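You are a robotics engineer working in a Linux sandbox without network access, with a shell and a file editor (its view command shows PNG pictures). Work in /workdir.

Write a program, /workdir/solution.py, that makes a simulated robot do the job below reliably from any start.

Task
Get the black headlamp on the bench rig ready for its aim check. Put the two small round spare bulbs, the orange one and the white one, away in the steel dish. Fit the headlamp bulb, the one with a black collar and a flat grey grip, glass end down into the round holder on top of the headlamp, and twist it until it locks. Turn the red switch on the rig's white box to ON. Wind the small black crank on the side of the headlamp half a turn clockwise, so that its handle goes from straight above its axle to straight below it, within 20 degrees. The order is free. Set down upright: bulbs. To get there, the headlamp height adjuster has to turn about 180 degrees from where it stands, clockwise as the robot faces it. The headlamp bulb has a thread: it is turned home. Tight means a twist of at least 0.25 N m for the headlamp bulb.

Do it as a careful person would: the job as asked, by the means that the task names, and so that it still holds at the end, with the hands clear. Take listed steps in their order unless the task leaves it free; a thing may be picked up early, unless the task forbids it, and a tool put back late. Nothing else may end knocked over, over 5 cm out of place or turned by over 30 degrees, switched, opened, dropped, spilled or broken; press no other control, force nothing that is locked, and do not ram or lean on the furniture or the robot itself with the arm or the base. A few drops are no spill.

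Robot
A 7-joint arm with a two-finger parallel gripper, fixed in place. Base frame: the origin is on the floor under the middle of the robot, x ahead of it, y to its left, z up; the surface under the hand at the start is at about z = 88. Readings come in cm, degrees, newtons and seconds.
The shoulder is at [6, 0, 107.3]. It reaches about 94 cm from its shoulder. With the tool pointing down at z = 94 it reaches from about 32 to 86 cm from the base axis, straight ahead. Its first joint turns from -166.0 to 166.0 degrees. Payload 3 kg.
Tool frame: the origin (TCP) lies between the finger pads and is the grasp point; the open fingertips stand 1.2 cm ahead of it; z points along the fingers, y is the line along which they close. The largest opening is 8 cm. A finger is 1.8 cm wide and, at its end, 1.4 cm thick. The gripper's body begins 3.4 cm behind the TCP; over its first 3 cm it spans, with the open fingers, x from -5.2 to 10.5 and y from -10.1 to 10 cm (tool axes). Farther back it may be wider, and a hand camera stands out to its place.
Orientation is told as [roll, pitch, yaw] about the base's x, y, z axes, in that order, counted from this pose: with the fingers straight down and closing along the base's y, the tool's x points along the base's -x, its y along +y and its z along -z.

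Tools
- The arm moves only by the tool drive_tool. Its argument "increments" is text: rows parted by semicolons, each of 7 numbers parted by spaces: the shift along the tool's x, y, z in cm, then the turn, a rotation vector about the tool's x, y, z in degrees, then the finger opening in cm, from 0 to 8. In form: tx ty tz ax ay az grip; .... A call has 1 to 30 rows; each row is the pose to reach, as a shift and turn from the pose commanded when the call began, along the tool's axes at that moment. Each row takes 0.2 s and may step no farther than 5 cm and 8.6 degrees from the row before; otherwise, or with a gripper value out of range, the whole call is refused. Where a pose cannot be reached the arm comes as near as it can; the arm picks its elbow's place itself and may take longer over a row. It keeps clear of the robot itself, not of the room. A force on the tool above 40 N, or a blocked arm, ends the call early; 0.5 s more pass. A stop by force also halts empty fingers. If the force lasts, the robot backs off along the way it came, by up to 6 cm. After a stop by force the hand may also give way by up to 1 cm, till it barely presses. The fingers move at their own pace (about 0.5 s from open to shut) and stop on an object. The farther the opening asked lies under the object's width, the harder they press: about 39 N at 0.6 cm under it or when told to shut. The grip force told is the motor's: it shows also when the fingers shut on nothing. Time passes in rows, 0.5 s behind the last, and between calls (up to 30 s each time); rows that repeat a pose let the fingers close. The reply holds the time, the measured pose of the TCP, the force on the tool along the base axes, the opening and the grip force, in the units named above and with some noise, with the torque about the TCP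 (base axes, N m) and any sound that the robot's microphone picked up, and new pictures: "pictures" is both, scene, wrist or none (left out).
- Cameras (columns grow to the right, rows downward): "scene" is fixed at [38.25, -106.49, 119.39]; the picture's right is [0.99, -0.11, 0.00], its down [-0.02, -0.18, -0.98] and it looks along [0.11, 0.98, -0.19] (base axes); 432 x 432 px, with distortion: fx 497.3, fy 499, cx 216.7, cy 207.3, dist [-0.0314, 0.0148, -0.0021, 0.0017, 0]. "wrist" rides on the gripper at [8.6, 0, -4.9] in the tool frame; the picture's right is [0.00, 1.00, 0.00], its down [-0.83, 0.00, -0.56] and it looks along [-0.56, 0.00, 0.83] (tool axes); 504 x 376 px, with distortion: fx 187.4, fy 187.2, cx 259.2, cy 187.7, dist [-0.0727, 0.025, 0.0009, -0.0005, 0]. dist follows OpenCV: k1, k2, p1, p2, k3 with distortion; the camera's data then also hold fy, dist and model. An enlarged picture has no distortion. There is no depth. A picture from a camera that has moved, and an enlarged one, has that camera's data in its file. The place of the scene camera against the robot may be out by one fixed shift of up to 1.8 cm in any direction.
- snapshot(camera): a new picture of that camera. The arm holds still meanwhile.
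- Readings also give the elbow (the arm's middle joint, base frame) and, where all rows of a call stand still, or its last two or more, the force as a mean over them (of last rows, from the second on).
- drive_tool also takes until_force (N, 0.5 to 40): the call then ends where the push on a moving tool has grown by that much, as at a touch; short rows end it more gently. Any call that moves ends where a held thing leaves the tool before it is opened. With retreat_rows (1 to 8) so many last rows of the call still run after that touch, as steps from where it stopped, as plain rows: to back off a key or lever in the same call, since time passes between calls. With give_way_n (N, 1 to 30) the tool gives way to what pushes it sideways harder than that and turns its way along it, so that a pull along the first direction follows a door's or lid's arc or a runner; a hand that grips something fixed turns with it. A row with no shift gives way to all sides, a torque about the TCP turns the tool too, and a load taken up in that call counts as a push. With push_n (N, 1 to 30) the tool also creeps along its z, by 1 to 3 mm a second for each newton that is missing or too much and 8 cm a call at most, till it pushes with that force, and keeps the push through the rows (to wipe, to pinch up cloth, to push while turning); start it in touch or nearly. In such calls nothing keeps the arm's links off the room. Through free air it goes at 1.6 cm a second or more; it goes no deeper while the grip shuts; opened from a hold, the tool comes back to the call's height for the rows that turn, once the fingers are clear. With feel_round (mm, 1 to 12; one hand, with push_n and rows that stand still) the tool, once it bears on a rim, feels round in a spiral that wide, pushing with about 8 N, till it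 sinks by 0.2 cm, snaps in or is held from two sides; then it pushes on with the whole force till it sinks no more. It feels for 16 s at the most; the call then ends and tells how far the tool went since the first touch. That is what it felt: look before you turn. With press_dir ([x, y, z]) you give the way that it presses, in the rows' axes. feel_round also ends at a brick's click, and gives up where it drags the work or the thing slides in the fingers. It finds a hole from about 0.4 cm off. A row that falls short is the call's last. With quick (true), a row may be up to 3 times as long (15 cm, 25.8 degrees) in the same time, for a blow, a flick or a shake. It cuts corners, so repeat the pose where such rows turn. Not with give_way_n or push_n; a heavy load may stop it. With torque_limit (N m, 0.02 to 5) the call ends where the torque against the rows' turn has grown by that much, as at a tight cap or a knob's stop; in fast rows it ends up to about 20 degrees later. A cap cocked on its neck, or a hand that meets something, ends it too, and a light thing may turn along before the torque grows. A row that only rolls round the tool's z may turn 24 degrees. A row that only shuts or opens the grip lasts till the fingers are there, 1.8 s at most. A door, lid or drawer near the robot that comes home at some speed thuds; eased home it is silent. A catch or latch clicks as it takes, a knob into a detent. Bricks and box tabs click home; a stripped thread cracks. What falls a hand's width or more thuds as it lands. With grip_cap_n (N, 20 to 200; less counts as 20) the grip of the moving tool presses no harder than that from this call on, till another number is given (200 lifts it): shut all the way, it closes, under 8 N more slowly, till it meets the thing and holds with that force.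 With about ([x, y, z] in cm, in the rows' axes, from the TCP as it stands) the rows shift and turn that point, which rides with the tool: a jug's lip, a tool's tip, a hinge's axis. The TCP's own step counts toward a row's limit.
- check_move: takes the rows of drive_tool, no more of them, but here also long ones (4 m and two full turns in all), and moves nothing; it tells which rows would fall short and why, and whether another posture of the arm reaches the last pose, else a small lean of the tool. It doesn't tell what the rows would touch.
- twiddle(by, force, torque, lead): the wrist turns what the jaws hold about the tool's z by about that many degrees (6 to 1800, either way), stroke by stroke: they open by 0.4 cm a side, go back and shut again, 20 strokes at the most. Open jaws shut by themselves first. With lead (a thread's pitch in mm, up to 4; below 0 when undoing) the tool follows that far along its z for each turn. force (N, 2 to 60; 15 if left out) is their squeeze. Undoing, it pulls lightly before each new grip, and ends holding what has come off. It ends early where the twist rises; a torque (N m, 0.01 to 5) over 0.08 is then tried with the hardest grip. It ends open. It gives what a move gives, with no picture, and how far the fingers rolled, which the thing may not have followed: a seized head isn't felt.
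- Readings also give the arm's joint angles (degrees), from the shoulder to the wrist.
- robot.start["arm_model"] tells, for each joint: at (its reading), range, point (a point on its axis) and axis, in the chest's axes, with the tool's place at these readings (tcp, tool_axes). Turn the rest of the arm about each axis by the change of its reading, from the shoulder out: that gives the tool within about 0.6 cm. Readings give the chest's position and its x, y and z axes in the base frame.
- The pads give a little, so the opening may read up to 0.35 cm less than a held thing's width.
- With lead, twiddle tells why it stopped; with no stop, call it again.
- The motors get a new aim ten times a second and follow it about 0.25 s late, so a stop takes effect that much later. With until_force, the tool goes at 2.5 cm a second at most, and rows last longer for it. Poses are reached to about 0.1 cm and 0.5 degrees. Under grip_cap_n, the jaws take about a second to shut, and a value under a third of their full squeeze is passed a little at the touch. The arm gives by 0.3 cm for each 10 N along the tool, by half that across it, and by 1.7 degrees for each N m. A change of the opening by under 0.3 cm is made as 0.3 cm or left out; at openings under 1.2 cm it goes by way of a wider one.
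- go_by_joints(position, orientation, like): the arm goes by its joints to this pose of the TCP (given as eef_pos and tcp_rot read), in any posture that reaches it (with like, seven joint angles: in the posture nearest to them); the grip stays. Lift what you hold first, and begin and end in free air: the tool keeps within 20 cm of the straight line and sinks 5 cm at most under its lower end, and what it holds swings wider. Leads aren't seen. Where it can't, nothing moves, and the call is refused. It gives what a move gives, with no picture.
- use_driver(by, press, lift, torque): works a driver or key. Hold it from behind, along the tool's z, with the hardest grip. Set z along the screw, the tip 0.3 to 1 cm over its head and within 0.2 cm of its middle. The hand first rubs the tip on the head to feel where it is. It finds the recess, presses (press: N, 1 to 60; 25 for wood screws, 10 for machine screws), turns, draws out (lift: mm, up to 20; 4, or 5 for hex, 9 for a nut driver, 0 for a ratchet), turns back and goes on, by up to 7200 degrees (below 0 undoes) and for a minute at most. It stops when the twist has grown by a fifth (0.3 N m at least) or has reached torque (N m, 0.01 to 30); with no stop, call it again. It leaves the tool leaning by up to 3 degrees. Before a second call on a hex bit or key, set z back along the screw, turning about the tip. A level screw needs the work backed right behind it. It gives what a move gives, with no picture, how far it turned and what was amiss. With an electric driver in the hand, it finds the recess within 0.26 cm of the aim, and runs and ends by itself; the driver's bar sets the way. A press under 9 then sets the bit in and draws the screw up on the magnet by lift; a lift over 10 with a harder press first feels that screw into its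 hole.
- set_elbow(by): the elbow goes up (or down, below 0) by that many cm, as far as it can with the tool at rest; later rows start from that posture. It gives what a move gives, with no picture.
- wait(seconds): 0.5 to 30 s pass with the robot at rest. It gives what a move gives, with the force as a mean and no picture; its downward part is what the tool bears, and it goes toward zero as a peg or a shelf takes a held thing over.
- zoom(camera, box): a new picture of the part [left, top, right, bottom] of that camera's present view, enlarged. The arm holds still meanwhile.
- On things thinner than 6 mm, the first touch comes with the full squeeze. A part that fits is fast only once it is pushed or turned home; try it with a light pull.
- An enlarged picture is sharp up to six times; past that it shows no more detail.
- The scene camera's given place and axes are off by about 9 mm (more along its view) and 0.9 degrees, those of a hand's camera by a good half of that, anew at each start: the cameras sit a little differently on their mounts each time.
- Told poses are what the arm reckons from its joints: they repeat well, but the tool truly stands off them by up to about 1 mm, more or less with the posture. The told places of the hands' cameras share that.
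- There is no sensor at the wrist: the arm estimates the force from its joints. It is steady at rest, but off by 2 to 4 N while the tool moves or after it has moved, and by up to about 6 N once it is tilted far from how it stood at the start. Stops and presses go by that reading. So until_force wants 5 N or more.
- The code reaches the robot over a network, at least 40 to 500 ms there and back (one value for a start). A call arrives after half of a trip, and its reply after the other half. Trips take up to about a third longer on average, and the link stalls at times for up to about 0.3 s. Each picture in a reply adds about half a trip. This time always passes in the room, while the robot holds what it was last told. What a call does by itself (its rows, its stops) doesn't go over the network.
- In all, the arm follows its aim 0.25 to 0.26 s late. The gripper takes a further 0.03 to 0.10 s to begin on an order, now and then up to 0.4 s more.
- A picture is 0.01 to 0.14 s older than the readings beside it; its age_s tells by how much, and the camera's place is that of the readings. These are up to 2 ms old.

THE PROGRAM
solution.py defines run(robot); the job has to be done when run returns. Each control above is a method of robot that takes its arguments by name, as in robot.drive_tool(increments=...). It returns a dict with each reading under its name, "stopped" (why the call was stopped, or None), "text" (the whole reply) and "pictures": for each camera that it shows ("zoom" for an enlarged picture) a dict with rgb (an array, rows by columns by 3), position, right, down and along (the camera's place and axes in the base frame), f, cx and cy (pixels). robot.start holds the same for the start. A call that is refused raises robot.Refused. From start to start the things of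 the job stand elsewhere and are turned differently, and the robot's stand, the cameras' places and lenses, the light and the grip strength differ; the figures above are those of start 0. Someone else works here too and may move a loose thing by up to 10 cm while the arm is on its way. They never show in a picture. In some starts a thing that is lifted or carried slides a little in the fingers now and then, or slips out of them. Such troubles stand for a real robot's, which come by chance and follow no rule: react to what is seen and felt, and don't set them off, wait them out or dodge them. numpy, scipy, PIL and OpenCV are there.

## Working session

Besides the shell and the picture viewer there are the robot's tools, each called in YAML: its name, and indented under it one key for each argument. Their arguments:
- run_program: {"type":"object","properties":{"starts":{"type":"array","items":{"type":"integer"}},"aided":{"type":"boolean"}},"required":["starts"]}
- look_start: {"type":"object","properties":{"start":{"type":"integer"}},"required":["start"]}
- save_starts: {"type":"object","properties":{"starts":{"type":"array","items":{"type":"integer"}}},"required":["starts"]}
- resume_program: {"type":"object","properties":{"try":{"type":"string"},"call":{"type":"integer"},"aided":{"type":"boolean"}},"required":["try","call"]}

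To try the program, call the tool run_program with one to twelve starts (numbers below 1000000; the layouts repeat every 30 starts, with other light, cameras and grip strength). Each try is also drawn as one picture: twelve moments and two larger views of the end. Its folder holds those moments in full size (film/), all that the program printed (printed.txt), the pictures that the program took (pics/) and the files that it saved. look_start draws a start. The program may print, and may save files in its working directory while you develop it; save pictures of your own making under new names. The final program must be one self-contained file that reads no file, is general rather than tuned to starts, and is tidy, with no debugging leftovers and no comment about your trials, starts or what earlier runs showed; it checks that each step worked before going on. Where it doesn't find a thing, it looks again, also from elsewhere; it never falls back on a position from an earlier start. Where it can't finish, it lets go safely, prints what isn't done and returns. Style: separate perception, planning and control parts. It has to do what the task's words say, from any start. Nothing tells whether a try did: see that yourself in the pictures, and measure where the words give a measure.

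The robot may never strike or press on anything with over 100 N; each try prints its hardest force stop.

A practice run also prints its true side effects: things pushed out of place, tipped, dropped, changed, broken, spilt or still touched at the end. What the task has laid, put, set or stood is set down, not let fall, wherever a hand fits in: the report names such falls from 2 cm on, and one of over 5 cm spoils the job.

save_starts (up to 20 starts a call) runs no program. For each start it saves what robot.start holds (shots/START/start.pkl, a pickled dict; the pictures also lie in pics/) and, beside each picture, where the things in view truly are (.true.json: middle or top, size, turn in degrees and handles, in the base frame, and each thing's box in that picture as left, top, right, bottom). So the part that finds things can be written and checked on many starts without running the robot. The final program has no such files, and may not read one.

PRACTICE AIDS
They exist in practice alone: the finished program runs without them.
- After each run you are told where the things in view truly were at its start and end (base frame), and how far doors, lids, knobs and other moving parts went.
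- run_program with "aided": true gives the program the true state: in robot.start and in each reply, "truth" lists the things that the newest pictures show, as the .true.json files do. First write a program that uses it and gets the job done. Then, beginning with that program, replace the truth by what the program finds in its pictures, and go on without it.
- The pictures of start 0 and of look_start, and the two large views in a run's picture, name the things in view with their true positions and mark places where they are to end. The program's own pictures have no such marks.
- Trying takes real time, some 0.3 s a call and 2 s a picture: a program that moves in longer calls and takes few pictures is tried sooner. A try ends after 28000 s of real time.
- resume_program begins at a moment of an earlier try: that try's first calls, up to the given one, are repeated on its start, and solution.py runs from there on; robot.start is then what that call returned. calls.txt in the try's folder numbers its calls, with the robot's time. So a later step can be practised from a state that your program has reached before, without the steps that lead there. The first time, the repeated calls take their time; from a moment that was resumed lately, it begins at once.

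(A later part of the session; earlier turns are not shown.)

```bash
cd /workdir && cat src/00_head.py src/10_model.py src/40_arm.py
```

```text
"""Gets the headlamp on the bench rig ready for its aim check.

Lengths are in cm, angles in degrees and forces in N. The rig frame has its origin on the
floor under the bulb holder, x into the bench, y to the left and z up.
"""
import contextlib
import functools
import itertools
from dataclasses import dataclass, field, replace

import cv2
import numpy as np
from scipy.optimize import least_squares
from scipy.sparse.csgraph import dijkstra
from scipy.spatial.transform import Rotation

X, Y, Z = np.eye(3)


class Failed(Exception):
    """A step did not work."""


class Cramped(Failed):
    """The hand has no room for a step."""


# ======================================================================================
# Geometry
# ======================================================================================

def unit(v):
    v = np.asarray(v, float)
    return v / np.linalg.norm(v, axis=-1, keepdims=True)


def turn(axis, degrees):
    """Rotation matrix about an axis."""
    return Rotation.from_rotvec(np.radians(degrees) * unit(axis)).as_matrix()


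def rotvec(matrix):
    """Rotation vector of a rotation matrix, in degrees."""
    return np.degrees(Rotation.from_matrix(matrix).as_rotvec())


def from_rotvec(degrees):
    return Rotation.from_rotvec(np.radians(degrees)).as_matrix()


def wrap(degrees, period=360.0):
    return (degrees + period / 2) % period - period / 2


def heading(v):
    return np.degrees(np.arctan2(v[1], v[0]))


class Pose:
    """A rigid transform: place p and axes R."""

    def __init__(self, p=(0, 0, 0), R=np.eye(3)):
        self.p, self.R = np.array(p, float), np.array(R, float)

    def __call__(self, points):
        return np.asarray(points, float) @ self.R.T + self.p

    def __matmul__(self, other):
        return Pose(self(other.p), self.R @ other.R)

    def inv(self):
        return Pose(-self.R.T @ self.p, self.R.T)

    def shifted(self, by):
        return Pose(self.p + by, self.R)

    def turned(self, axis, degrees, about=None):
        about = self.p if about is None else np.asarray(about, float)
        R = turn(axis, degrees)
        return Pose(about + R @ (self.p - about), R @ self.R)

    def nudged(self, six):
        """Shifted and turned by a small amount along and about its own axes."""
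        return self @ Pose(six[:3], from_rotvec(six[3:6]))

    def toward(self, other, share):
        return Pose(self.p + share * (other.p - self.p),
                    self.R @ from_rotvec(share * rotvec(self.R.T @ other.R)))

    def gap_to(self, other):
        return np.linalg.norm(other.p - self.p), np.linalg.norm(rotvec(self.R.T @ other.R))

    def is_near(self, other, distance, angle):
        return bool(np.all(np.less(self.gap_to(other), (distance, angle))))


def upright(p, yaw=0.0):
    return Pose(p, turn(Z, yaw))


FINGERS_DOWN = np.diag([-1.0, 1.0, -1.0])


def tool_pose(p, azimuth, lean=0.0, roll=0.0):
    """Fingers down, then leant forward to the azimuth; at roll 0 the camera trails."""
    return Pose(p, turn(Z, azimuth) @ turn(Y, -lean) @ FINGERS_DOWN @ turn(Z, roll))


def subdivide(poses, step, swing):
    """The poses after the first on the straight ways between the given ones."""
    rows = []
    for a, b in zip(poses, poses[1:]):
        distance, angle = a.gap_to(b)
        count = int(np.ceil(max(distance / step, angle / swing, 1)))
        rows += [a.toward(b, (k + 1) / count) for k in range(count)]
    return rows



# ======================================================================================
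# What the things look like (rig frame)
# ======================================================================================

BENCH_Z = 88.0
BENCH_X = (-48.0, -17.0)
BENCH_Y = (-48.0, 48.0)

LABEL_X, LABEL_Y, LABEL_Z = -14.1, (-37.88, -30.12), (93.05, 99.95)
SWITCH_AXLE = np.array([-14.1, -34.0, 96.0])
SWITCH_OFF, SWITCH_ON = -45.0, 45.0
SWITCH_FRONT_X, SWITCH_THICKNESS = -16.6, 1.06

CRANK_AXLE = np.array([-12.1, -1.0, 99.0])
CRANK_RADIUS, HANDLE_RADIUS, HANDLE_X = 3.8, 1.06, (-22.1, -14.3)

HOLDER_TOP, HOLDER_BORE, HOLDER_RADIUS = 107.7, 1.7, 2.4
SEAT_Z, MOST_TWIST = 105.3, 98.0

# The headlamp bulb's frame: origin at its foot, z up to the grip, y across the flat grip.
CAGE_RADIUS, COLLAR_RADIUS, COLLAR_Z = 1.31, 1.96, (2.56, 3.72)
TAB_HALF_WIDTH, TAB_THICKNESS, TAB_TOP = 1.68, 1.2, 6.33

GLOBE_RADIUS, SPARE_DROOP = 1.22, 8.0
DISH_RADIUS, DISH_BORE, DISH_HEIGHT, DISH_FLOOR = 7.4, 6.2, 4.2, 1.4


@dataclass
class Part:
    """A convex piece of a thing, and the tone in which it stands out from its ground."""
    corners: np.ndarray
    tone: str
    weight: float = 1.0
    solid: bool = True


def lathe(profile, frame=Pose(), sides=24):
    """The corners of a body of revolution about z; the profile holds (z, radius) pairs."""
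    angles = np.linspace(0, 2 * np.pi, sides, endpoint=False)
    return frame([(r * np.cos(a), r * np.sin(a), z) for z, r in profile for a in angles])


def block(*spans):
    return np.array(list(itertools.product(*spans)), float)


def disc(radius, low, high, chamfer):
    return lathe([(low, radius - chamfer), (low + chamfer, radius),
                  (high - chamfer, radius), (high, radius - chamfer)], sides=32)


def chamfered(corners, chamfer):
    inward = chamfer * np.sign(corners.mean(0) - corners)
    return np.vstack([corners + inward * (1 - axis) for axis in (X, Y, Z)])


LABEL = Part(block([0], np.subtract(LABEL_Y, SWITCH_AXLE[1]), np.subtract(LABEL_Z, SWITCH_AXLE[2])), "warm")
POINTER = Part(lathe([(LABEL_X - SWITCH_FRONT_X, 0.22)], Pose(1.45 * Z, turn(Y, -90))), "cool")
HOLDER = [Part(lathe([(0, HOLDER_BORE)]), "dark"), Part(lathe([(0, HOLDER_RADIUS)]), "any", 0.5, False)]
HANDLE = Part(lathe([(CRANK_AXLE[0] - x, HANDLE_RADIUS) for x in (HANDLE_X[0], -15.5)],
                    Pose(CRANK_RADIUS * Z, turn(Y, -90))), "any")
CAGE_RING = Part(disc(CAGE_RADIUS, 0.05, 0.29, 0.07), "any", solid=False)
COLLAR = Part(disc(COLLAR_RADIUS, *COLLAR_Z, 0.15), "dark")
TAB = Part(chamfered(block((-TAB_HALF_WIDTH, TAB_HALF_WIDTH), (-TAB_THICKNESS / 2, TAB_THICKNESS / 2),
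                           (COLLAR_Z[1], TAB_TOP)), 0.3), "any", 0.5)


@dataclass
class Tube:
    """A cylinder that stands on the origin of a frame; its bore, if any, widens by `flare`."""
    frame: Pose
    radius: float
    length: float
    bore: float = 0.0
    flare: float = 0.0


@dataclass
class Kind:
    """A loose thing.

    It is spotted by its marks, (tone, points), at any of the yaws, and measured by the outline
    of its parts, at any of the rolls and with some play about its axes. The hull stands for it
    on the bench, and the spheres do so in the hand.
    """
    parts: list
    marks: list
    yaws: range
    hull: Tube
    spheres: np.ndarray = None
    grip_width: float = 0.0
    rest_height: float = 0.0
    warmth: tuple = (-0.5, 0.5)
    rolls: tuple = (0,)
    play: tuple = (0, 0, 12)


def spare_kind(tone, globe_mark, warmth):
    """A lying spare bulb: origin in the middle of its globe, x from its base to the globe."""
    axis = Pose(R=turn(Y, 90 - SPARE_DROOP))
    pear = lathe(((1.2, 0.3), (0.85, 0.9), (0.3, 1.2), (-0.3, 1.2), (-1.85, 0.72)), axis)
    base = lathe(((-1.85, 0.73), (-3.55, 0.73)), axis)
    return Kind(
        [Part(pear, tone), Part(base, "warm")],
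        [(globe_mark, block((-0.5, 0.5), (-0.5, 0.5), [0])), ("warm", axis(block([0], [0], (-2.4, -3.1))))],
        range(0, 360, 20), Tube(axis @ Pose(-3.55 * Z), GLOBE_RADIUS, 4.75),
        np.array([(*axis(z * Z), radius) for z, radius in ((0, GLOBE_RADIUS), (-1.5, 0.9), (-3.0, 0.8))]),
        2 * GLOBE_RADIUS, GLOBE_RADIUS, warmth)


# The headlamp bulb's frame in that of the fallen one, whose origin is the middle of its collar.
LAID = Pose(-np.mean(COLLAR_Z) * X, turn(Y, 90))

KINDS = {
    "orange bulb": spare_kind("warm", "amber", (0.55, np.inf)),
    "white bulb": spare_kind("any", "pale", (-0.5, 0.45)),
    "dish": Kind(
        [Part(lathe([(DISH_HEIGHT, DISH_RADIUS)], sides=48), "any", solid=False),
         Part(lathe([(DISH_FLOOR - 0.1, DISH_BORE)], sides=48), "any", 0.5, solid=False)],
        [("edge", lathe([(DISH_HEIGHT, DISH_RADIUS)]))],
        range(1), Tube(Pose(), DISH_RADIUS, DISH_HEIGHT, DISH_BORE, 0.6), warmth=(-np.inf, np.inf), play=(0, 0, 0)),
    "headlamp bulb": Kind(
        [COLLAR, TAB],
        [("dark", lathe([(3.3, 1.6)], sides=10)), ("light", block((-1, 0, 1), [0], (5.0, 5.8)))],
        range(0, 180, 30), Tube(Pose(), COLLAR_RADIUS, TAB_TOP),
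        np.array([(0, 0, 1.3, CAGE_RADIUS), (0, 0, 3.2, COLLAR_RADIUS)]), TAB_THICKNESS),
    "fallen bulb": Kind(
        [replace(part, corners=LAID(part.corners)) for part in (COLLAR, TAB, CAGE_RING)],
        [("dark", block([0], np.linspace(-1.5, 1.5, 5), [1])), ("edge", block((-3, -2, 3), (-1.2, 0, 1.2), [0]))],
        range(0, 360, 20), Tube(LAID, COLLAR_RADIUS, TAB_TOP),
        np.array([(-2, 0, 0, CAGE_RADIUS), (0, 0, 0, COLLAR_RADIUS), (2, 0, 0, TAB_HALF_WIDTH)]),
        2 * COLLAR_RADIUS, COLLAR_RADIUS, rolls=(0, 45, 90, 135), play=(0, 10, 12)),
}
SPARES = ("orange bulb", "white bulb")
BULB_FORMS = ("headlamp bulb", "fallen bulb")


def forms(name):
    """The kinds as which a thing may turn up."""
    return BULB_FORMS if name in BULB_FORMS else (name,)


# Opposite corners of the boxes that stand fast.
FIXTURES = {
    "bench": ((-48.5, -200, 0), (10, 200, BENCH_Z)),
    "wall": ((9, -200, 0), (40, 200, 300)),
    "rig plate": ((-16.1, -41.5, 80), (10, 11, 89.9)),
    "white box": ((-14.2, -41, 90), (4, -27, 108.5)),
    "headlamp": ((-12, -11, 92.3), (6, 7, 105)),
    "headlamp lens": ((-10.5, -12.8, 93.5), (4.5, -10, 104)),
    "headlamp stand": ((-8, -6, 80), (3, 4.5, 93)),
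    "blue plate": ((-20, 19, 80), (10, 100, 90.4)),
    "blue box": ((-19, 19, 90), (6, 50, 118)),
    "blue controls": ((-22.3, 21, 93.5), (-18, 50, 110.5)),
    "belt drive": ((-27, 42, 88), (10, 100, 114)),
    "load tester": ((-16, -200, 80), (10, -56.5, 112)),
    "cables": ((-42, -200, 80), (-12, -50.5, 90)),
}


# ======================================================================================
# Planning
# ======================================================================================

def finger_spheres(opening):
    """Rows of x, y, z and radius, in the tool frame, that fill the fingers."""
    parts = ((0.45, 0.75, 0.5), (0.95, 0.75, 0.5), (0.7, -0.1, 0.65),
             (1.1, -1.2, 0.65), (1.7, -2.2, 0.65), (1.9, -3.1, 0.7))
    return np.array([(x, side * (opening / 2 + out), z, radius)
                     for side in (-1, 1) for x in (-0.45, 0.45) for out, z, radius in parts])


def hand_spheres():
    """The same for the gripper's body, its camera and the flange."""
    rows = [(x, y, -4.9, 1.5) for x in (-0.7, 0.7) for y in np.linspace(-8.6, 8.6, 13)]
    rows += [(0, y, z, radius) for z, radius in ((-6.6, 2.6), (-8.6, 3.0))
             for y in np.linspace(radius - 10.3, 10.3 - radius, 8)]
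    rows += [(-4.9, y, z, 0.4) for y in np.linspace(-1.85, 1.85, 5) for z in (-4.55, -6.2, -7.8)]
    rows += [(*(turn(Y, 34) @ corner + (9.25, 0, -6.5)), 0.55)
             for corner in itertools.product((-0.8, 0.8), repeat=3)]
    rows += [(7.2, 0, -7.5, 0.8), (5.8, 0, -8.2, 0.8), (4.4, 0, -8.9, 0.8)]
    rows += [(0, 0, z, 4.6) for z in (-13.5, -17, -20.7, -24.5)]
    rows += [(x, y, z, radius) for x in (-2.1, 0, 2.1)
             for y, z, radius in ((-5.6, -12.7, 2.1), (-7.8, -12.2, 1.5))]
    return np.array(rows + [(0, 8.6, -10.2, 2.0)])


HAND = hand_spheres()
NO_LOAD = np.empty((0, 4))
MAST = np.array([-14.5, 17.0, 0.0])


def sight_spheres(opening):
    """The parts of the hand that its camera sees."""
    return np.vstack([finger_spheres(opening), HAND[(HAND[:, 0] < 1) & (HAND[:, 2] > -7)]])


def placed(spheres, poses):
    """The spheres at each of the poses."""
    centres = np.array([pose(spheres[:, :3]) for pose in poses])
    return np.dstack([centres, np.broadcast_to(spheres[:, 3], centres.shape[:2])])


def carried(name, held):
    """The spheres of a thing whose pose in the tool frame is `held`."""
    return placed(KINDS[name].spheres, [held])[0]


def lowest(spheres):
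    return (spheres[..., 2] - spheres[..., 3]).min(-1)


def outside(beyond):
    """Signed distance from a box, given how far a point lies beyond it along each axis."""
    return np.linalg.norm(np.maximum(beyond, 0), axis=-1) + np.minimum(beyond.max(-1), 0)


class Kinematics:
    """The arm's chain, for trying a way before it is driven."""

    STRAIGHT_ELBOW = 27.0

    def __init__(self, start):
        model = start["arm_model"]
        chest = Pose(start["chest position"], np.transpose(start["chest axes"]))
        self.at = np.array(model["at"])
        self.low, self.high = np.transpose(model["range"])
        self.low[3] = self.STRAIGHT_ELBOW
        self.points = chest(model["point"])
        self.axes = unit(model["axis"]) @ chest.R.T
        tool_axes = Rotation.from_matrix(np.transpose(model["tool_axes"])).as_matrix()
        self.tool = chest @ Pose(model["tcp"], tool_axes)
        self.shoulder = self.points[0]

    def chain(self, joints):
        """The tool's pose, and a point and the direction of each joint's axis."""
        turns = from_rotvec(self.axes * (joints - self.at)[:, None])
        R, p = np.eye(3), np.zeros(3)
        points, axes = np.empty((7, 3)), np.empty((7, 3))
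        for k in range(7):
            points[k], axes[k] = R @ self.points[k] + p, R @ self.axes[k]
            R = R @ turns[k]
            p = points[k] - R @ self.points[k]
        return Pose(p, R) @ self.tool, points, axes

    def jacobian(self, joints):
        tool, points, axes = self.chain(joints)
        return tool, np.vstack([np.cross(axes, tool.p - points).T / 50, axes.T])

    def follow(self, joints, goal):
        """The joints that reach a nearby pose with the least motion, or None."""
        for _ in range(12):
            tool, J = self.jacobian(joints)
            error = np.append((goal.p - tool.p) / 50, np.radians(rotvec(goal.R @ tool.R.T)))
            if np.abs(error).max() < 1e-3:
                return joints
            step = J.T @ np.linalg.solve(J @ J.T + 1e-4 * np.eye(6), error)
            joints = joints + np.degrees(step) * min(1.0, 0.3 / np.abs(step).max())
        return None

    def track(self, joints, poses):
        """The joints at each of the poses in turn, or None if one is out of reach."""
        track = []
        for pose in poses:
            joints = self.follow(joints, pose)
            if joints is None or self.margin(joints) < 0:
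                return None
            track.append(joints)
        return track

    def plain_posture(self, goal):
        """Joints for a pose with the elbow up over the arm's plane, or None."""
        joints = np.array([heading(goal.p - self.shoulder), -10, 0, 110, 0, 80, 0])
        tool = self.chain(joints)[0]
        joints[6] -= wrap(heading(goal.R[:, 1]) - heading(tool.R[:, 1]))
        for pose in subdivide([self.chain(joints)[0], goal], 10, 15):
            joints = self.follow(joints, pose)
            if joints is None:
                return None
        middle = (self.low[6] + self.high[6]) / 2
        return np.append(joints[:6], middle + wrap(joints[6] - middle))

    def swivels(self, joints, goal, steps=5):
        """These joints, then others for the same pose with the elbow ever farther out."""
        yield joints
        way = np.linalg.svd(self.jacobian(joints)[1])[2][-1]
        fronts = [(joints, way), (joints, -way)]
        for _ in range(steps):
            reached, fronts = fronts, []
            for joints, last_way in reached:
                way = np.linalg.svd(self.jacobian(joints)[1])[2][-1]
                way *= np.sign(way @ last_way)
                joints = self.follow(joints + 20 * way, goal)
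                if joints is not None:
                    fronts.append((joints, way))
                    yield joints

    def margin(self, joints):
        """Degrees left to the nearest joint limit or to the stretched elbow."""
        return min((joints - self.low).min(), (self.high - joints).min())

    def agility(self, joints):
        """How readily the tool moves in its worst direction; 0 in a singular posture."""
        return np.linalg.svd(self.jacobian(joints)[1], compute_uv=False)[-1]

    def link_spheres(self, joints):
        """Spheres that fill the wrist, the forearm and the elbow."""
        _, points, axes = self.chain(joints)
        wrist, along, side = points[5], axes[4], axes[5]
        parts = ((0, -0.8, 5.0), (0, 4, 5.2), (0, 8.2, 5.0), (6, 9, 3.4), (11, 8.3, 3.4),
                 (17, 5, 4.6), (22, 0, 5.8), (30, 0, 5.8))
        rows = [(*(wrist - back * along + out * side), radius) for back, out, radius in parts]
        return np.array(rows + [(*points[3], 8.5), (*(points[0] + 24 * axes[2]), 6.5)])


def crank_handle(angle, x):
    """The handle's axis at depth x, with the crank wound clockwise from straight up."""
    return x * X + CRANK_AXLE * (Y + Z) + CRANK_RADIUS * turn(X, angle)[:, 2]


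class Room:
    """The rig with what stands round it, as obstacles."""

    def __init__(self, rig, shoulder):
        self.things, self.last_places, self.crank = {}, {}, 0.0
        self.tubes = {"robot": Tube(Pose(shoulder * (X + Y)), 10.0, shoulder[2] + 6),
                      "mast": Tube(Pose(MAST), 3.0, 165.0),
                      "mast head": Tube(Pose(MAST + 152 * Z), 10.0, 16.0)}
        self.set_rig(rig)

    def set_rig(self, rig):
        self.rig = rig
        self.tubes["holder"] = Tube(rig @ Pose(100 * Z), HOLDER_RADIUS, HOLDER_TOP - 100)
        self.tubes["switch"] = Tube(rig @ Pose(SWITCH_AXLE, turn(Y, -90)), 2.0, 2.9)
        self.tubes["hub"] = Tube(rig @ Pose(CRANK_AXLE, turn(Y, -90)), 1.35, 2.9)
        self.set_crank(self.crank)

    def set_crank(self, angle):
        self.crank = angle
        root = Pose(crank_handle(angle, CRANK_AXLE[0]), turn(Y, -90))
        self.tubes["handle"] = Tube(self.rig @ root, HANDLE_RADIUS, CRANK_AXLE[0] - HANDLE_X[0])

    def put(self, name, pose):
        """Notes where a thing is; the dish takes along what lies in it."""
        if name == "dish":
            for spare in filter(self.is_put_away, SPARES):
                self.put(spare, self.things[spare].shifted(pose.p - self.last_places["dish"]))
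        hull = KINDS[name].hull
        self.things[name], self.tubes[name] = pose, replace(hull, frame=pose @ hull.frame)
        self.note_place(name, pose.p)

    def note_place(self, name, place):
        self.last_places.update(dict.fromkeys(forms(name), place))

    def remove(self, name):
        self.things.pop(name, None)
        self.tubes.pop(name, None)

    def in_dish(self, points):
        dish = self.last_places.get("dish", np.full(3, np.inf))
        return np.linalg.norm((points - dish)[..., :2], axis=-1) < DISH_BORE

    def is_put_away(self, name):
        return name in self.things and bool(self.in_dish(self.things[name].p))

    def floor(self):
        """The height above which the hand is clear of loose things, wherever they are."""
        bulb = self.things.get("headlamp bulb")
        fitted = bulb is not None and bulb.p[2] > SEAT_Z - 1
        return BENCH_Z + (DISH_HEIGHT if fitted else TAB_TOP) + 0.5

    def gaps(self, spheres, ignore=()):
        """The distance of each sphere from each obstacle."""
        centres, radii, gaps = spheres[..., :3], spheres[..., 3], {}
        in_rig = self.rig.inv()(centres)
        for name, (low, high) in FIXTURES.items():
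            if name not in ignore:
                gaps[name] = outside(np.maximum(low - in_rig, in_rig - high)) - radii
        for name, tube in self.tubes.items():
            if name not in ignore:
                x, y, z = np.moveaxis(tube.frame.inv()(centres), -1, 0)
                r = np.hypot(x, y)
                bore = tube.bore + tube.flare * z / tube.length if tube.bore else -np.inf
                across = np.maximum(r - tube.radius, bore - r)
                gaps[name] = outside(np.stack([across, np.maximum(-z, z - tube.length)], -1)) - radii
        return gaps

    def clearance(self, spheres, ignore=()):
        """The least gap within each set of spheres."""
        return np.min([gap.min(-1) for gap in self.gaps(spheres, ignore).values()], 0)

    def is_free(self, points, ignore):
        """Whether there is room for a small thing at each of the points."""
        spheres = np.column_stack([points, np.full(len(points), 0.4)])
        return self.clearance(spheres[:, None], ignore) > 0

    def support(self, points):
        """The height of what a small thing would lie on at each of the points."""
        x, y, _ = np.moveaxis(self.rig.inv()(points), -1, 0)
        height = BENCH_Z + DISH_FLOOR * self.in_dish(points)
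        for low, high in (FIXTURES["rig plate"], FIXTURES["blue plate"]):
            height = np.where((x > low[0]) & (y > low[1]) & (y < high[1]), high[2], height)
        return height

    def hides(self, eye, points):
        """Whether one of the big boxes lies between a camera and each point."""
        eye, points = self.rig.inv()(eye), self.rig.inv()(points)
        hidden = np.zeros(points.shape[:-1], bool)
        for name in ("white box", "headlamp", "blue box", "blue controls"):
            low, high = ((np.array(corner) - eye) / (points - eye + 1e-9) for corner in FIXTURES[name])
            enters, leaves = np.minimum(low, high).max(-1), np.maximum(low, high).min(-1)
            hidden |= (enters < leaves) & (enters < 1) & (leaves > 0)
        return hidden
```

```bash
cd /workdir && cat src/60_driver.py src/62_pilot.py src/64_scout.py dev/tools.py
```

```text
# ======================================================================================
# Control
# ======================================================================================

GENTLE_GRIP, FULL_GRIP = 20, 200


class Driver:
    """The robot's controls, in terms of poses in the base frame."""

    def __init__(self, robot):
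        self.robot = robot
        self.opening, self.load = 8.0, NO_LOAD
        self.read(robot.start)
        self.aim = self.pose
        self.lens = View(robot.start["pictures"]["wrist"], hand=self.in_sight())
        self.camera, self.mount = self.pose.inv() @ self.lens.told, Pose()

    def call(self, control, **arguments):
        try:
            return getattr(self.robot, control)(**arguments)
        except self.robot.Refused as refusal:
            raise Failed(f"{control} was refused ({refusal})") from None

    def read(self, reply):
        angles = Rotation.from_euler("xyz", reply["tcp_rot"], degrees=True)
        self.pose = Pose(reply["eef_pos"], angles.as_matrix() @ FINGERS_DOWN)
        self.joints = np.array(reply["joint angles"])
        self.gap = reply["finger_gap"]
        self.stopped = reply["stopped"]

    def drive(self, rows, opening=None, **options):
        """Drives through closely spaced poses; tells whether it came to the last one."""
        if opening is not None:
            self.opening = float(np.clip(opening, 0, 8))
        for first in range(0, len(rows), 30):
            part = rows[first:first + 30]
            steps = [self.aim.inv() @ pose for pose in part]
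            text = ";".join(" ".join(f"{n:.3f}" for n in (*s.p, *rotvec(s.R), self.opening))
                            for s in steps)
            self.read(self.call("drive_tool", increments=text, **options))
            if not self.stopped and not self.pose.is_near(part[-1], 1.5, 6):
                self.stopped = "it fell short"
            self.aim = self.pose if self.stopped else part[-1]
            if self.stopped:
                return False
        return True

    def move(self, *goals, step=4.0, swing=7.5, rest=0, **options):
        """Drives straight from goal to goal, by at most `step` and `swing` a row."""
        rows = subdivide([self.aim, *goals], step, swing)
        return self.drive(rows + rows[-1:] * rest, **options)

    def settle(self, goal, within=0.06):
        """Takes out what is left of the error to a goal in free air."""
        for _ in range(3):
            if self.pose.is_near(goal, within, 6 * within):
                break
            self.aim = self.pose
            self.move(goal, step=1.0, rest=1)

    def set_fingers(self, opening, **options):
        self.drive([self.aim] * 2, opening, **options)

    def swing(self, joints, goal):
        """Goes by the joints to a posture near by, in which the tool has the goal's pose."""
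        angles = Rotation.from_matrix(goal.R @ FINGERS_DOWN).as_euler("xyz", degrees=True)
        self.read(self.call("go_by_joints", position=goal.p.tolist(),
                            orientation=angles.tolist(), like=joints.tolist()))
        self.aim = self.pose if self.stopped else goal
        if self.stopped:
            raise Failed(f"the arm stopped on its way ({self.stopped})")

    def in_sight(self):
        """The spheres that block the hand camera's sight."""
        return placed(np.vstack([sight_spheres(self.gap), self.load]), [self.pose])[0]

    def look(self):
        return View(self.call("snapshot", camera="wrist")["pictures"]["wrist"], self.mount, self.in_sight())

    def enlarge(self, point, radius, in_hand=False):
        """An enlarged picture of a ball round a point."""
        lens, local = self.lens, (self.pose @ self.camera @ self.mount).inv()(point)
        half = radius * lens.focal[0] / max(local[2], 1.0) * lens.size / lens.size.min()
        half = np.clip(half, lens.size / 14, lens.size / 2)
        middle = np.clip(lens.project(lens.pose(local)), half, lens.size - half)
        box = np.round(np.append(middle - half, middle + half)).astype(int).tolist()
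        picture = self.call("zoom", camera="wrist", box=box)["pictures"]["zoom"]
        return View(picture, self.mount, () if in_hand else self.in_sight())



class Pilot:
    """Takes the hand through free air to where a manoeuvre begins."""

    STRIDE = 30.0

    def __init__(self, driver, planner):
        self.driver, self.planner = driver, planner

    def begin(self, manoeuvres, purpose):
        """Chooses a manoeuvre, and goes to its stage in the posture from which it can be done."""
        driver, planner = self.driver, self.planner
        manoeuvre = planner.choose(manoeuvres)
        if manoeuvre is None:
            raise Cramped(f"the hand has no room to {purpose}")
        route = planner.route(driver.joints, manoeuvre.joints, max(driver.opening, driver.gap), driver.load)
        if route is None:
            planner.snags.append(manoeuvre.stage)
            raise Failed(f"there is no clear way to {purpose}")
        stops = [joints for a, b in itertools.pairwise(route)
                 for joints in np.linspace(a, b, int(joint_distance(a, b) / self.STRIDE) + 2)[1:]]
        for joints in stops[:-1]:
            self.swing(joints, planner.arm.chain(joints)[0])
        self.swing(manoeuvre.joints, manoeuvre.stage)
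        return manoeuvre

    def swing(self, joints, goal):
        links = self.planner.arm.link_spheres
        self.driver.swing(joints, goal)
        if np.abs(links(self.driver.joints) - links(joints)).max() > 5:
            raise Failed("the arm took another posture than it was asked to")

def find_bearings(driver):
    """Looks out from high up till the rig is seen; tells roughly where it stands."""
    views = [driver.lens]
    for pose in lookouts(driver.pose):
        if driver.move(pose):
            views.append(driver.look())
        if len(views) > 3:
            rig, quality = find_rig(views)
            if quality > 0.39:
                return rig
    raise Failed("the rig was not found")


class Scout:
    """Moves the hand camera about, and keeps the model of the room up to date."""

    def __init__(self, pilot):
        self.pilot, self.driver, self.room = pilot, pilot.driver, pilot.planner.room
        self.surveys = 0

    def go(self, station):
        self.pilot.begin(stations(self.room.rig, station, max(self.driver.gap, self.driver.opening)), "look")

    def survey(self, tour=SURVEY):
        """Pictures from a tour of stations, and from somewhat other places each time."""
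        aside = (0, 6, -6)[self.surveys % 3]
        self.surveys += tour is SURVEY
        views = []
        for place, azimuth, lean in tour:
            with contextlib.suppress(Failed):
                self.go((place + aside * Y, azimuth, lean))
                views.append(self.driver.look())
        return views or [self.driver.look()]

    def set_up(self):
        """Calibrates the camera, measures the rig and finds the loose things."""
        driver, room, views = self.driver, self.room, []
        for _ in range(3):
            latest = self.survey()
            views = views[-4:] + latest
            if calibrate_mount(views, room.rig) < 40:
                continue
            driver.mount = views[0].mount
            room.set_rig(find_rig(views)[0])
            holder = [self.close_up(station, HOLDER_TOP * Z, 4.0) for station in (OVER_CRANK, OVER_HOLDER)]
            rig = measure_rig(room.rig, [self.close_up(BEFORE_SWITCH, SWITCH_AXLE, 6.0)], holder)
            if rig is not None:
                room.set_rig(rig)
                for name in (*SPARES, "dish", "headlamp bulb"):
                    self.note(name, find(name, latest, room))
                return
        raise Failed("the rig could not be measured")

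    def close_up(self, station, point, radius):
        self.go(station)
        return self.driver.enlarge(self.room.rig(point), radius)

    def note(self, name, sightings):
        """Puts the first of the sightings of a thing into the model; tells whether there is one."""
        for form in forms(name):
            self.room.remove(form)
        if sightings:
            self.room.put(sightings[0].name, sightings[0].pose)
        return bool(sightings)

    def close_look(self, guess):
        corners = guess.pose(np.vstack([part.corners for part in KINDS[guess.name].parts]))
        middle = corners.mean(0)
        view = self.driver.enlarge(middle, np.linalg.norm(corners - middle, axis=1).max() + 1.5)
        return recognise(guess, [view], self.room)

    def glance(self, name):
        """Looks for a thing from where the hand is: first at its last place, then all round."""
        room = self.room
        seen = [self.close_look(Sighting(form, room.things[form])) for form in forms(name) if form in room.things]
        if not any(sighting and sighting.quality > SURE_FIT for sighting in seen):
            seen += map(self.close_look, find(name, [self.driver.look()], room))
        return self.note(name, best_first(filter(None, seen)))

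    def look_down(self, name, place):
        with contextlib.suppress(Failed):
            self.go(station_over(self.room.rig, place))
        return self.glance(name)

    def search(self, name):
        """Finds a thing anew: from over the place where it last was, else on the whole bench."""
        if name in self.room.last_places and self.look_down(name, self.room.last_places[name]):
            return
        for tour in (SURVEY, OUTSKIRTS):
            for sighting in find(name, self.survey(tour), self.room):
                self.note(name, [sighting])
                if self.look_down(name, sighting.pose.p):
                    return
        raise Failed(f"the {name} was not found")

    def locate(self, name):
        """The form in which a thing lies about; it is searched for if that is not known."""
        if self.room.things.keys().isdisjoint(forms(name)):
            self.search(name)
        return next(form for form in forms(name) if form in self.room.things)

    def bulb_in_hand(self, held):
        """How the headlamp bulb now sits in the fingers, or None."""
        driver = self.driver
        return held_bulb(driver.enlarge((driver.pose @ held)(3 * Z), 4.5, in_hand=True), driver.pose, held)

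    def read_angle(self, what, station, part, axle, angles):
        """How far a part stands turned about its axle; it is looked at from up to three places."""
        place, azimuth, lean = station
        reach = np.linalg.norm(part.corners, axis=1).max()
        for aside in (0, 4, -4):
            view = self.close_up((place + aside * Y, azimuth, lean), axle - 3 * X, max(reach - 3, 5))
            angle = axle_angle([view], part, self.room.rig @ Pose(axle), angles)
            if angle is not None:
                return angle
        raise Failed(f"the {what} could not be made out")

    def switch_angle(self):
        return self.read_angle("switch", BEFORE_SWITCH, POINTER, SWITCH_AXLE, (SWITCH_OFF, -15, 15, SWITCH_ON))

    def crank_angle(self):
        room = self.room
        angle = self.read_angle("crank", OVER_CRANK, HANDLE, CRANK_AXLE, room.crank + np.arange(-30, 31, 15))
        room.set_crank(room.crank + wrap(angle - room.crank))
        return room.crank
import pickle,time,traceback
np.set_printoptions(precision=2,suppress=True,linewidth=220)
LOG=[]; TRUTH={}; G={}
OUT=open('out.txt','w')
TN={'orange bulb':'indicator bulb','white bulb':'brake light bulb','dish':'steel parts dish','headlamp bulb':'headlamp bulb','fallen bulb':'headlamp bulb'}
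import builtins
def say(*a): builtins.print(*a,file=OUT,flush=True)
def true_pose(n,T=TRUTH):
    t=T[TN[n]]; c=np.array(t['centre']); c[2]=t['foot_top_z'][0]
    if KINDS[n].rest_height: return upright(c+1.2*turn(Z,t['yaw'])@X+1.22*Z,t['yaw'])
    return upright(c,t['yaw'])
def rig_from_truth():
    h=TRUTH['headlamp bulb holder']; R=turn(Z,h['yaw']-90)
    return Pose(R@np.round(R.T@np.array([*h['centre'][:2],0])),R)
def who():
    f=sys._getframe(2); names=[]
    while f:
        n=f.f_code.co_name
        if f.f_code.co_filename==who.__code__.co_filename and n not in('f','run','drive','move','wrapped','note','<lambda>','<listcomp>','go_','call','carry_out','attempt'): names.append(n)
        f=f.f_back
    return '/'.join(names[::-1])
import sys
class Spy:
    def __init__(s,robot): s.r=robot; s.start=robot.start; s.Refused=robot.Refused; s.t=0; s.n=0; s.last=robot.start; s.note(robot.start,'start',{})
    def note(s,rep,name,kw):
        s.t=rep.get('time_s',s.t); w=who()
        if 'eef_pos' in rep: s.last=rep
        for x in rep.get('truth',[]) or []: TRUTH[x['name']]=x
        l=s.last; R=Rotation.from_euler('xyz',l['tcp_rot'],degrees=True).as_matrix()@FINGERS_DOWN
        for k,p in (rep.get('pictures') or {}).items(): LOG.append(dict(tag=w,n=s.n,cam=k,pic=p,truth=dict(TRUTH),t=s.t,tool=(np.array(l['eef_pos']),R),gap=l['finger_gap'],joints=l['joint angles'],rig='room' in G and (G['room'].rig.p,G['room'].rig.R),mount=G.get('driver') and (G['driver'].mount.p,G['driver'].mount.R),load=G.get('driver') and G['driver'].load))
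        if 'eef_pos' in rep:
            rig=G['room'].rig if 'room' in G else Pose(); P=rig.inv()@Pose(l['eef_pos'],R)
            extra=[x for x in rep['text'].split('\n') if not x.startswith(('time_s','eef','tcp','ft_','finger','joint','elbow','chest','mean'))]
            say(s.n,'%.0fs'%s.t,w,name[:2],P.p,'az%.0f l%.0f'%(wrap(heading(P.R[:,1])-90),np.degrees(np.arccos(min(1,-P.R[2,2])))),'F',(np.array(l.get('mean force',l['ft_force']))@rig.R).round(0),'T',np.array(l['ft_torque'])@rig.R,'g',l['finger_gap'],l['finger_force'],*extra)
    def __getattr__(s,name):
        def f(**kw):
            rep=getattr(s.r,name)(**kw); s.n+=1; s.note(rep,name,kw)
            if 'like' in kw:
                e=np.array(rep['joint angles'])-kw['like']; d=np.linalg.norm(np.array(rep['eef_pos'])-kw['position'])
                if max(abs(e[0]+e[2]),abs(e[4]+e[6]),*np.abs(e[1::2]))>3 or d>0.25: say('   JOINTS off',e.round(0),'at',np.round(kw['like']),'%.2f'%d)
            return rep
        return f
def hook(owner,name,after):
    old=getattr(owner,name) if owner else globals()[name]
    def wrapped(*a,**k):
        r=old(*a,**k); after(r,*a,**k); return r
    if owner: setattr(owner,name,wrapped)
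    else: globals()[name]=wrapped
hook(Driver,'__init__',lambda r,s,*a:G.update(driver=s))
hook(Room,'__init__',lambda r,s,*a:G.update(room=s))
def _note(r,s,n,S):
    rig=s.room.rig; e=''; P=S[0].pose if S else None
    if P is not None and TN[n] in TRUTH:
        t=TRUTH[TN[n]]
        if S[0].name=='fallen bulb': e='FALLEN err %s pitch %.0f tilt %s'%(P.p-t['centre'],np.degrees(np.arcsin(P.R[2,0])),t['tilt'])
        else: E=true_pose(n).inv()@P; e='err %s %.0f tilt %s'%(E.p,wrap(heading(E.R[:,0]),360 if n in SPARES else 180),t['tilt'])
    say('   NOTE',n,P and rig.inv()(P.p),P and round(heading((rig.inv()@P).R[:,0])),e,'q',[x.name[0]+'%.2f'%x.quality for x in S])
hook(Scout,'note',_note)
def _rig(r,s,rig):
    if 'headlamp bulb holder' in TRUTH: E=rig_from_truth().inv()@rig; say('   RIG err',E.p,'%.2f'%heading(E.R[:,0]))
    else: say('   RIG',rig.p,'%.2f'%heading(rig.R[:,0]))
hook(Room,'set_rig',_rig)
FITS=[]
hook(None,'fit',lambda r,*a,**k:FITS.append(round(float(r[1]),2)))
def _fits(tag):
    def f(r,*a,**k): say('   ',tag,a[0] if isinstance(a[0],str) else '',FITS,r if isinstance(r,(int,float)) else ''); FITS.clear()
    return f
hook(None,'recognise',lambda *a,**k:FITS.clear())
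for _n in ['measure_rig','axle_angle','held_bulb','calibrate_mount']: hook(None,_n,_fits(_n))
hook(Planner,'choose',lambda r,*a,**k: None if who().endswith('go/begin') else say('    plan',who().split('/')[-2:],r and 'c%.1f cl%.1f'%(r.cost,r.clearance)))
def _held(r,s,held):
    e=''
    if r is not None and 'headlamp bulb' in TRUTH: e='true-seen %s tilt %s'%(true_pose('headlamp bulb').p-(s.driver.pose@squared(r)).p,TRUTH['headlamp bulb']['tilt'])
    say('   HELD',r and (held.inv()@r).p,r and rotvec((held.inv()@r).R),e)
hook(Scout,'bulb_in_hand',_held)
_print=builtins.print
def print(*a): say('PRINT',*a); _print(*a)
def now(n): return TRUTH.get(n,{}).get('now')
def dump():
    for l in LOG: l['pic']=dict(l['pic'],rgb=cv2.imencode('.png',l['pic']['rgb'])[1])
    pickle.dump(LOG,open('log.pkl','wb'))
_run=globals().get('run')
def run(robot):
    robot=Spy(robot)
    try: (globals().get('go_') or _run)(robot)
    except Exception: say(traceback.format_exc()); print('EXC',traceback.format_exc().split('\n')[-2])
    finally:
        dump()
        if TRUTH: _print('tilts',{n[0]:TRUTH[TN[n]]['tilt'] for n in list(KINDS)[:4] if TN[n] in TRUTH})
```

resume_program:
  try: "027_start37"
  call: 48
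  aided: true

```text
start 37: the program ran to its end; ended at 135 s after 47 calls; force stops 0; side effects: none; picture: runs/031_start37/film.png
truly, at the start (base frame, cm): indicator bulb middle [27.4, 31.0, 89.2], turned 95.0 degrees; steel parts dish middle [64.6, 5.0, 90.1], turned -106.0 degrees; brake light bulb middle [49.9, 60.4, 89.2], turned -136.0 degrees; headlamp bulb holder middle [68.6, 54.4, 106.4], turned 135.0 degrees; headlamp rig switch middle [81.8, 19.6, 96.0], turned to 0.0 degrees (shut 0.0, open 90.0); headlamp height adjuster middle [57.7, 42.1, 101.3], turned to -0.0 degrees (shut 0.0, open 360.0); headlamp bulb middle [49.5, 28.3, 91.1], turned -45.0 degrees
truly, at the end (base frame, cm): indicator bulb middle [27.4, 31.0, 89.2], turned 95.0 degrees; steel parts dish middle [64.6, 5.0, 90.1], turned -106.0 degrees; brake light bulb middle [51.3, 61.0, 89.2], turned 173.0 degrees; headlamp bulb holder middle [68.6, 54.4, 106.4], turned 135.0 degrees; headlamp rig switch middle [81.8, 19.6, 96.0], turned to 0.0 degrees (shut 0.0, open 90.0); headlamp height adjuster middle [57.7, 42.1, 101.3], turned to -0.0 degrees (shut 0.0, open 360.0); alternator rig switch middle [30.2, 64.1, 97.0], turned to 0.0 degrees (shut 0.0, open 90.0); headlamp bulb middle [49.5, 28.3, 91.1], turned -45.0 degrees
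truly, parts that move: headlamp rig switch turns from 0 (shut) to 90 (open) degrees: 0 at the start, 0 to 0 on the way, 0 at the end; headlamp height adjuster turns from 0 (shut) to 360 (open) degrees: -0 at the start, -0 to -0 on the way, -0 at the end; alternator load dial turns from 0 (shut) to 120 (open) degrees: 0 at the start, 0 to 0 on the way, 0 at the end; alternator rig switch turns from 0 (shut) to 90 (open) degrees: 0 at the start, 0 to 0 on the way, 0 at the end
tilts {'o': 0, 'w': 0, 'd': 0, 'h': 0}
```

```bash
cd /workdir && grep BULB runs/031_start37/out.txt | cut -c1-200
```

```text
BULB start edge [-16.87  17.06  97.67] F [ 1.  0. -0.] [-0.1 -0.   0.1] | [-10.21  17.44] h179 tilt 0 [88.0, 90.5]
BULB plan 0.15178913567952035 [100.54  13.85   0.37]
BULB touch edge [-10.42  16.76  89.13] F [-1. -2.  2.] [-0.1 -0.1 -0. ] | [-9.78 17.83] h174 tilt 1 [88.0, 90.5]
BULB phi0 m0.10 edge [-10.35  16.96  89.18] F [-0. -0.  1.] [-0.1 -0.   0.1] | [-9.45 17.77] h163 tilt 0 [88.0, 90.5]
BULB phi15 m0.16 edge [-10.96  17.07  89.19] F [ 0. -0.  2.] [-0.1  0.1  0.1] | [-9.45 17.77] h163 tilt 0 [88.0, 90.5]
BULB phi30 m0.19 edge [-11.46  17.22  89.2 ] F [ 0. -0.  1.] [-0.1  0.1  0.1] | [-9.45 17.77] h163 tilt 0 [88.0, 90.5]
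BULB phi45 m0.18 edge [-12.    17.42  89.16] F [ 0. -0.  0.] [0.  0.1 0. ] | [-9.45 17.77] h163 tilt 0 [88.0, 90.5]
BULB phi60 m0.16 edge [-12.46  17.67  89.12] F [-1. -1.  1.] [-0. -0.  0.] | [-9.45 17.77] h163 tilt 0 [88.0, 90.5]
BULB off edge [-13.41  17.21  89.16] F [-0. -0.  2.] [-0.1  0.   0.1] | [-9.45 17.77] h163 tilt 0 [88.0, 90.5]
BULB plan 0.01841469985488403 [98.25 14.1   1.11]
BULB touch edge [-9.67 16.75 89.16] F [ 0. -0.  1.] [-0.2  0.1 -0. ] | [-9.01 17.77] h152 tilt 0 [88.0, 90.5]
BULB phi0 m-0.04 edge [-9.61 16.75 89.18] F [ 0. -3.  1.] [-0.1  0.1 -0. ] | [-8.94 17.85] h152 tilt 0 [88.0, 90.5]
BULB phi15 m0.03 edge [-10.14  16.97  89.27] F [-0. -0.  1.] [-0.2  0.1 -0.1] | [-8.83 17.75] h137 tilt 0 [88.0, 90.5]
BULB phi30 m0.06 edge [-10.76  17.2   89.21] F [-0.  0. -0.] [-0.1  0.   0. ] | [-8.83 17.75] h137 tilt 0 [88.0, 90.5]
BULB phi45 m0.07 edge [-11.25  17.39  89.22] F [ 0.  1. -0.] [-0.2  0.1  0. ] | [-8.83 17.75] h137 tilt 0 [88.0, 90.5]
BULB phi60 m0.03 edge [-11.7   17.61  89.21] F [-1. -2.  2.] [-0.1 -0.2  0.1] | [-8.83 17.75] h137 tilt 0 [88.0, 90.5]
BULB off edge [-12.67  17.18  89.26] F [-1. -0.  1.] [ 0.  -0.   0.1] | [-8.83 17.75] h137 tilt 0 [88.0, 90.5]
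BULB plan -0.08575359974611557 [96.32 14.39  1.67]
BULB touch edge [-9.12 16.61 89.14] F [-2.  0. -0.] [-0. -0.  0.] | [-8.35 17.79] h129 tilt 0 [88.0, 90.5]
BULB phi0 m-0.14 edge [-9.12 16.69 89.12] F [-2. -1. -2.] [-0.  -0.1 -0.1] | [-8.33 17.8 ] h128 tilt 0 [88.0, 90.5]
BULB phi15 m-0.08 edge [-9.69 16.86 89.17] F [-1.  1. -0.] [-0.2  0.  -0. ] | [-8.33 17.8 ] h128 tilt 0 [88.0, 90.5]
BULB phi30 m-0.05 edge [-10.25  17.02  89.16] F [-1.  0. -0.] [-0.1 -0.1 -0. ] | [-8.33 17.8 ] h128 tilt 0 [88.0, 90.5]
BULB phi45 m-0.03 edge [-10.85  17.24  89.18] F [-0.  1.  0.] [-0.1 -0.1 -0. ] | [-8.33 17.8 ] h128 tilt 0 [88.0, 90.5]
BULB phi60 m-0.03 edge [-11.22  17.51  89.19] F [ 0. -0. -0.] [-0. -0. -0.] | [-8.33 17.8 ] h128 tilt 0 [88.0, 90.5]
BULB off edge [-12.27  17.04  89.24] F [0. 1. 0.] [-0.1 -0.1  0. ] | [-8.33 17.8 ] h128 tilt 0 [88.0, 90.5]
```

```bash
cd /workdir && diff /tmp/src_bak2/44_moves.py src/44_moves.py | head -120; diff /tmp/src_bak2/66_handler.py src/66_handler.py; cat dev/ed.py; cat dev/o.sh dev/b.sh
```

```text
49,55c49,51
< def rakes(planner, name, bulb):
<     """Ways to draw a lying bulb out of a corner, with a fingertip of the open hand hooked behind it.
< 
<     The bite is how far the fingertip reaches down behind the bulb; with too little, the bulb rolls.
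<     """
<     rig, body, touches = planner.room.rig, carried(name, bulb), ("bench", name)
<     out, across, radius = -rig.R[:, 0], rig.R[:, 1], KINDS[name].rest_height
---
> def best_touch(planner, name, bulb, worth):
>     """The pose of the open hand that is worth most, of those where a fingertip rests on or by a bulb."""
>     rig, body, ground = planner.room.rig, carried(name, bulb), bulb.p[2] - KINDS[name].rest_height
57c53
<     def hooks(tries):
---
>     def rested(tries):
61,63c57,58
<         rises = [rise_over(fingers + np.append(pull * out, 0), body) for pull in np.arange(0, 2.5, 0.4)]
<         rise = np.maximum(rises[0], bulb.p[2] - radius + 0.3 - lowest(fingers))
<         return [pose.shifted(up * Z) for pose, up in zip(poses, rise)], np.max(rises[1:], 0) - rise
---
>         rises = np.maximum(rise_over(fingers, body), ground + 0.3 - lowest(fingers))
>         return [pose.shifted(rise * Z) for pose, rise in zip(poses, rises)]
66,67c61,89
<         poses, bites = hooks(tries)
<         spare = planner.hand_clearance(poses, 8, touches) - planner.LEAST_CLEARANCE - 0.1
---
>         poses = rested(tries)
>         spare = planner.hand_clearance(poses, 8, ("bench", name)) - planner.LEAST_CLEARANCE - 0.1
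>         return worth(poses) + np.minimum(10 * spare, 0.4 * np.minimum(spare, 0.8))
> 
>     guesses = list(itertools.product((-5, -4, -3), (-1.5, 0, 1.5), range(-90, 121, 15), (0, 12, 24), (-8, 0, 8)))
>     return rested([climb(merit, guesses, (0.8, 0.8, 10, 6, 5), 14, 240, 0.8)[0]])[0]
> 
> 
> def stroke(rig, name, bulb, poses, cost):
>     """A stroke of a fingertip through some poses at a lying bulb."""
>     out, touches = -rig.R[:, 0], ("bench", name)
>     above = poses[0].shifted((bulb.p[2] + KINDS[name].rest_height + 1.8 - poses[0].p[2]) * Z)
>     return Manoeuvre(above.shifted(7 * out + 5 * Z), [Leg([above.shifted(4 * out), above], 8, touches),
>                      Leg(poses, 8, touches), Leg([poses[-1].shifted(4 * Z)], 8, touches)], cost)
> 
> 
> def hook_strokes(planner, name, bulb):
>     """Ways to draw a lying bulb out of a corner, with a fingertip hooked behind it."""
>     rig, body = planner.room.rig, carried(name, bulb)
>     out, across = -rig.R[:, 0], rig.R[:, 1]
> 
>     def bites(poses):
>         """How deep the fingertip's way cuts into the bulb; with too little, the bulb turns over."""
>         drawn = placed(body, [Pose(-pull * out) for pull in np.linspace(0.4, 2.4, 6)]).reshape(-1, 4)
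>         fingers = placed(finger_spheres(8), poses)[:, :, None]
>         apart = np.linalg.norm(fingers[..., :3] - drawn[:, :3], axis=-1)
>         return (fingers[..., 3] + drawn[:, 3] - apart).max((1, 2))
> 
>     def worth(poses):
71,72c93
<         return (np.interp(bites, (-5, 0.32, 0.8), (-25, 0.6, 0.9)) - 0.25 * off_middle - 0.5 * askew
<                 + np.minimum(10 * spare, 0.4 * np.minimum(spare, 0.8)))
---
>         return np.interp(bites(poses), (-5, 0.32, 0.8), (-25, 0.6, 0.9)) - 0.25 * off_middle - 0.5 * askew
74,80c95,117
<     guesses = list(itertools.product((-5, -4, -3), (-1.5, 0, 1.5), range(-90, 121, 15), (0, 12, 24), (-8, 0, 8)))
<     (hook,), (bite,) = hooks([climb(merit, guesses, (0.8, 0.8, 10, 6, 5), 14, 240, 0.8)[0]])
<     for cost, pull in enumerate((12, 8, 5, 3) if bite > 0.2 else ()):
<         above, end = hook.shifted((bulb.p[2] + radius + 1.8 - hook.p[2]) * Z), hook.shifted(pull * out)
<         yield Manoeuvre(above.shifted(7 * out + 5 * Z),
<                         [Leg([above.shifted(4 * out), above], 8, touches),
<                          Leg([hook, end], 8, touches), Leg([end.shifted(4 * Z)], 8, touches)], cost)
---
>     hook = best_touch(planner, name, bulb, worth)
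>     if bites([hook])[0] > 0.25:
>         for cost, pull in enumerate((12, 8, 5, 3)):
>             yield stroke(rig, name, bulb, [hook, hook.shifted(pull * out)], cost)
> 
> 
> def rolling_strokes(planner, name, bulb):
>     """Ways to roll a spare bulb a little way out, globe first, under a fingertip."""
>     rig, ahead = planner.room.rig, bulb.R[:, 0]
> 
>     def worth(poses):
>         from_globe = placed(finger_spheres(8), poses)[..., :3] - bulb.p
>         return -np.linalg.norm(from_globe - (GLOBE_RADIUS + 0.5) * unit(Z - 0.3 * ahead), axis=-1).min(-1)
> 
>     if name in SPARES and ahead @ rig.R[:, 0] < -0.7:
>         top = best_touch(planner, name, bulb, worth).shifted(-0.2 * Z)
>         if worth([top])[0] > -1.5:
>             yield stroke(rig, name, bulb, [top, top.shifted(-0.1 * Z), top.shifted(1.4 * ahead - 0.25 * Z)], 10)
> 
> 
> def rakes(planner, name, bulb):
>     yield from hook_strokes(planner, name, bulb)
>     yield from rolling_strokes(planner, name, bulb)
187,188c224,225
< def crank_strokes(rig, angle, stroke):
<     """Ways to take the crank's handle and wind it on by a stroke, rolling with it."""
---
> def crank_strokes(rig, angle, swing):
>     """Ways to take the crank's handle and wind it on by a swing, rolling with it."""
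193,194c230,231
<         grip = tool_pose(crank_handle(angle, -20.0), 0, lean).turned(X, offset - stroke / 2)
<         arc = [rig @ grip.turned(X, part, CRANK_AXLE) for part in np.linspace(0, stroke, 13)]
---
>         grip = tool_pose(crank_handle(angle, -20.0), 0, lean).turned(X, offset - swing / 2)
>         arc = [rig @ grip.turned(X, part, CRANK_AXLE) for part in np.linspace(0, swing, 13)]
61c61
<         for _ in range(5):
---
>         for _ in range(8):
65,66c65,66
<                 hooks = functools.partial(rakes, self.planner, name)
<                 self.rake(name, self.close_in(name, hooks, f"draw the {name} out"))
---
>                 strokes = functools.partial(rakes, self.planner, name)
>                 self.rake(name, self.close_in(name, strokes, f"draw the {name} out"))
71,72c71,72
<         """Sets a fingertip down behind a thing, and draws the thing along with it."""
<         driver, (hook, end) = self.driver, plan.legs[1].poses
---
>         """Sets a fingertip down on or behind a thing, and draws the thing along with it."""
>         driver, (touch, *onward) = self.driver, plan.legs[1].poses
74,76c74,77
<         driver.move(hook.shifted(-0.1 * Z), step=0.2, until_force=6)
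<         driver.move(end.shifted((driver.pose.p[2] - 0.1 - end.p[2]) * Z), step=0.3, until_force=15)
<         self.room.put(name, self.room.things[name].shifted((driver.pose.p - hook.p) * (X + Y)))
---
>         driver.move(touch.shifted(-0.1 * Z), step=0.2, until_force=6)
>         lift = (driver.pose.p[2] - 0.1 - touch.p[2]) * Z
>         driver.move(*(pose.shifted(lift) for pose in onward), step=0.3, until_force=15)
>         self.room.put(name, self.room.things[name].shifted((driver.pose.p - touch.p) * (X + Y)))
def sub(p,old,new,count=1):
    p='/workdir/'+p; s=open(p).read(); assert old in s,(p,old); open(p,'w').write(s.replace(old,new) if count==0 else s.replace(old,new,count))
def between(p,a,b,new):
    p='/workdir/'+p; s=open(p).read(); i=s.index(a); j=s.index(b,i) if b else len(s); open(p,'w').write(s[:i]+new+s[j:])
#!/bin/bash
# usage: o.sh run from_n to_n
awk -v a=${2:-0} -v b=${3:-9999} '/^[0-9]+ /{n=$1} n>=a && n<=b' /workdir/runs/$1/out.txt | grep -v 'begin/swing go.*g [0-9. ]*$' | grep -v '_costs' | cut -c1-230 | sed 's/  */ /g; s/close_in\/begin\///'
#!/bin/bash
# brief log: b.sh run from to
/workdir/dev/o.sh $1 $2 $3 | grep -vE 'swing go|JOINTS' | sed 's/put_away\///; s/pick_spare\///; s/fit_bulb\///; s/\([0-9]\)\.\([] ]\)/\1\2/g' | cut -c1-${4:-150}
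```

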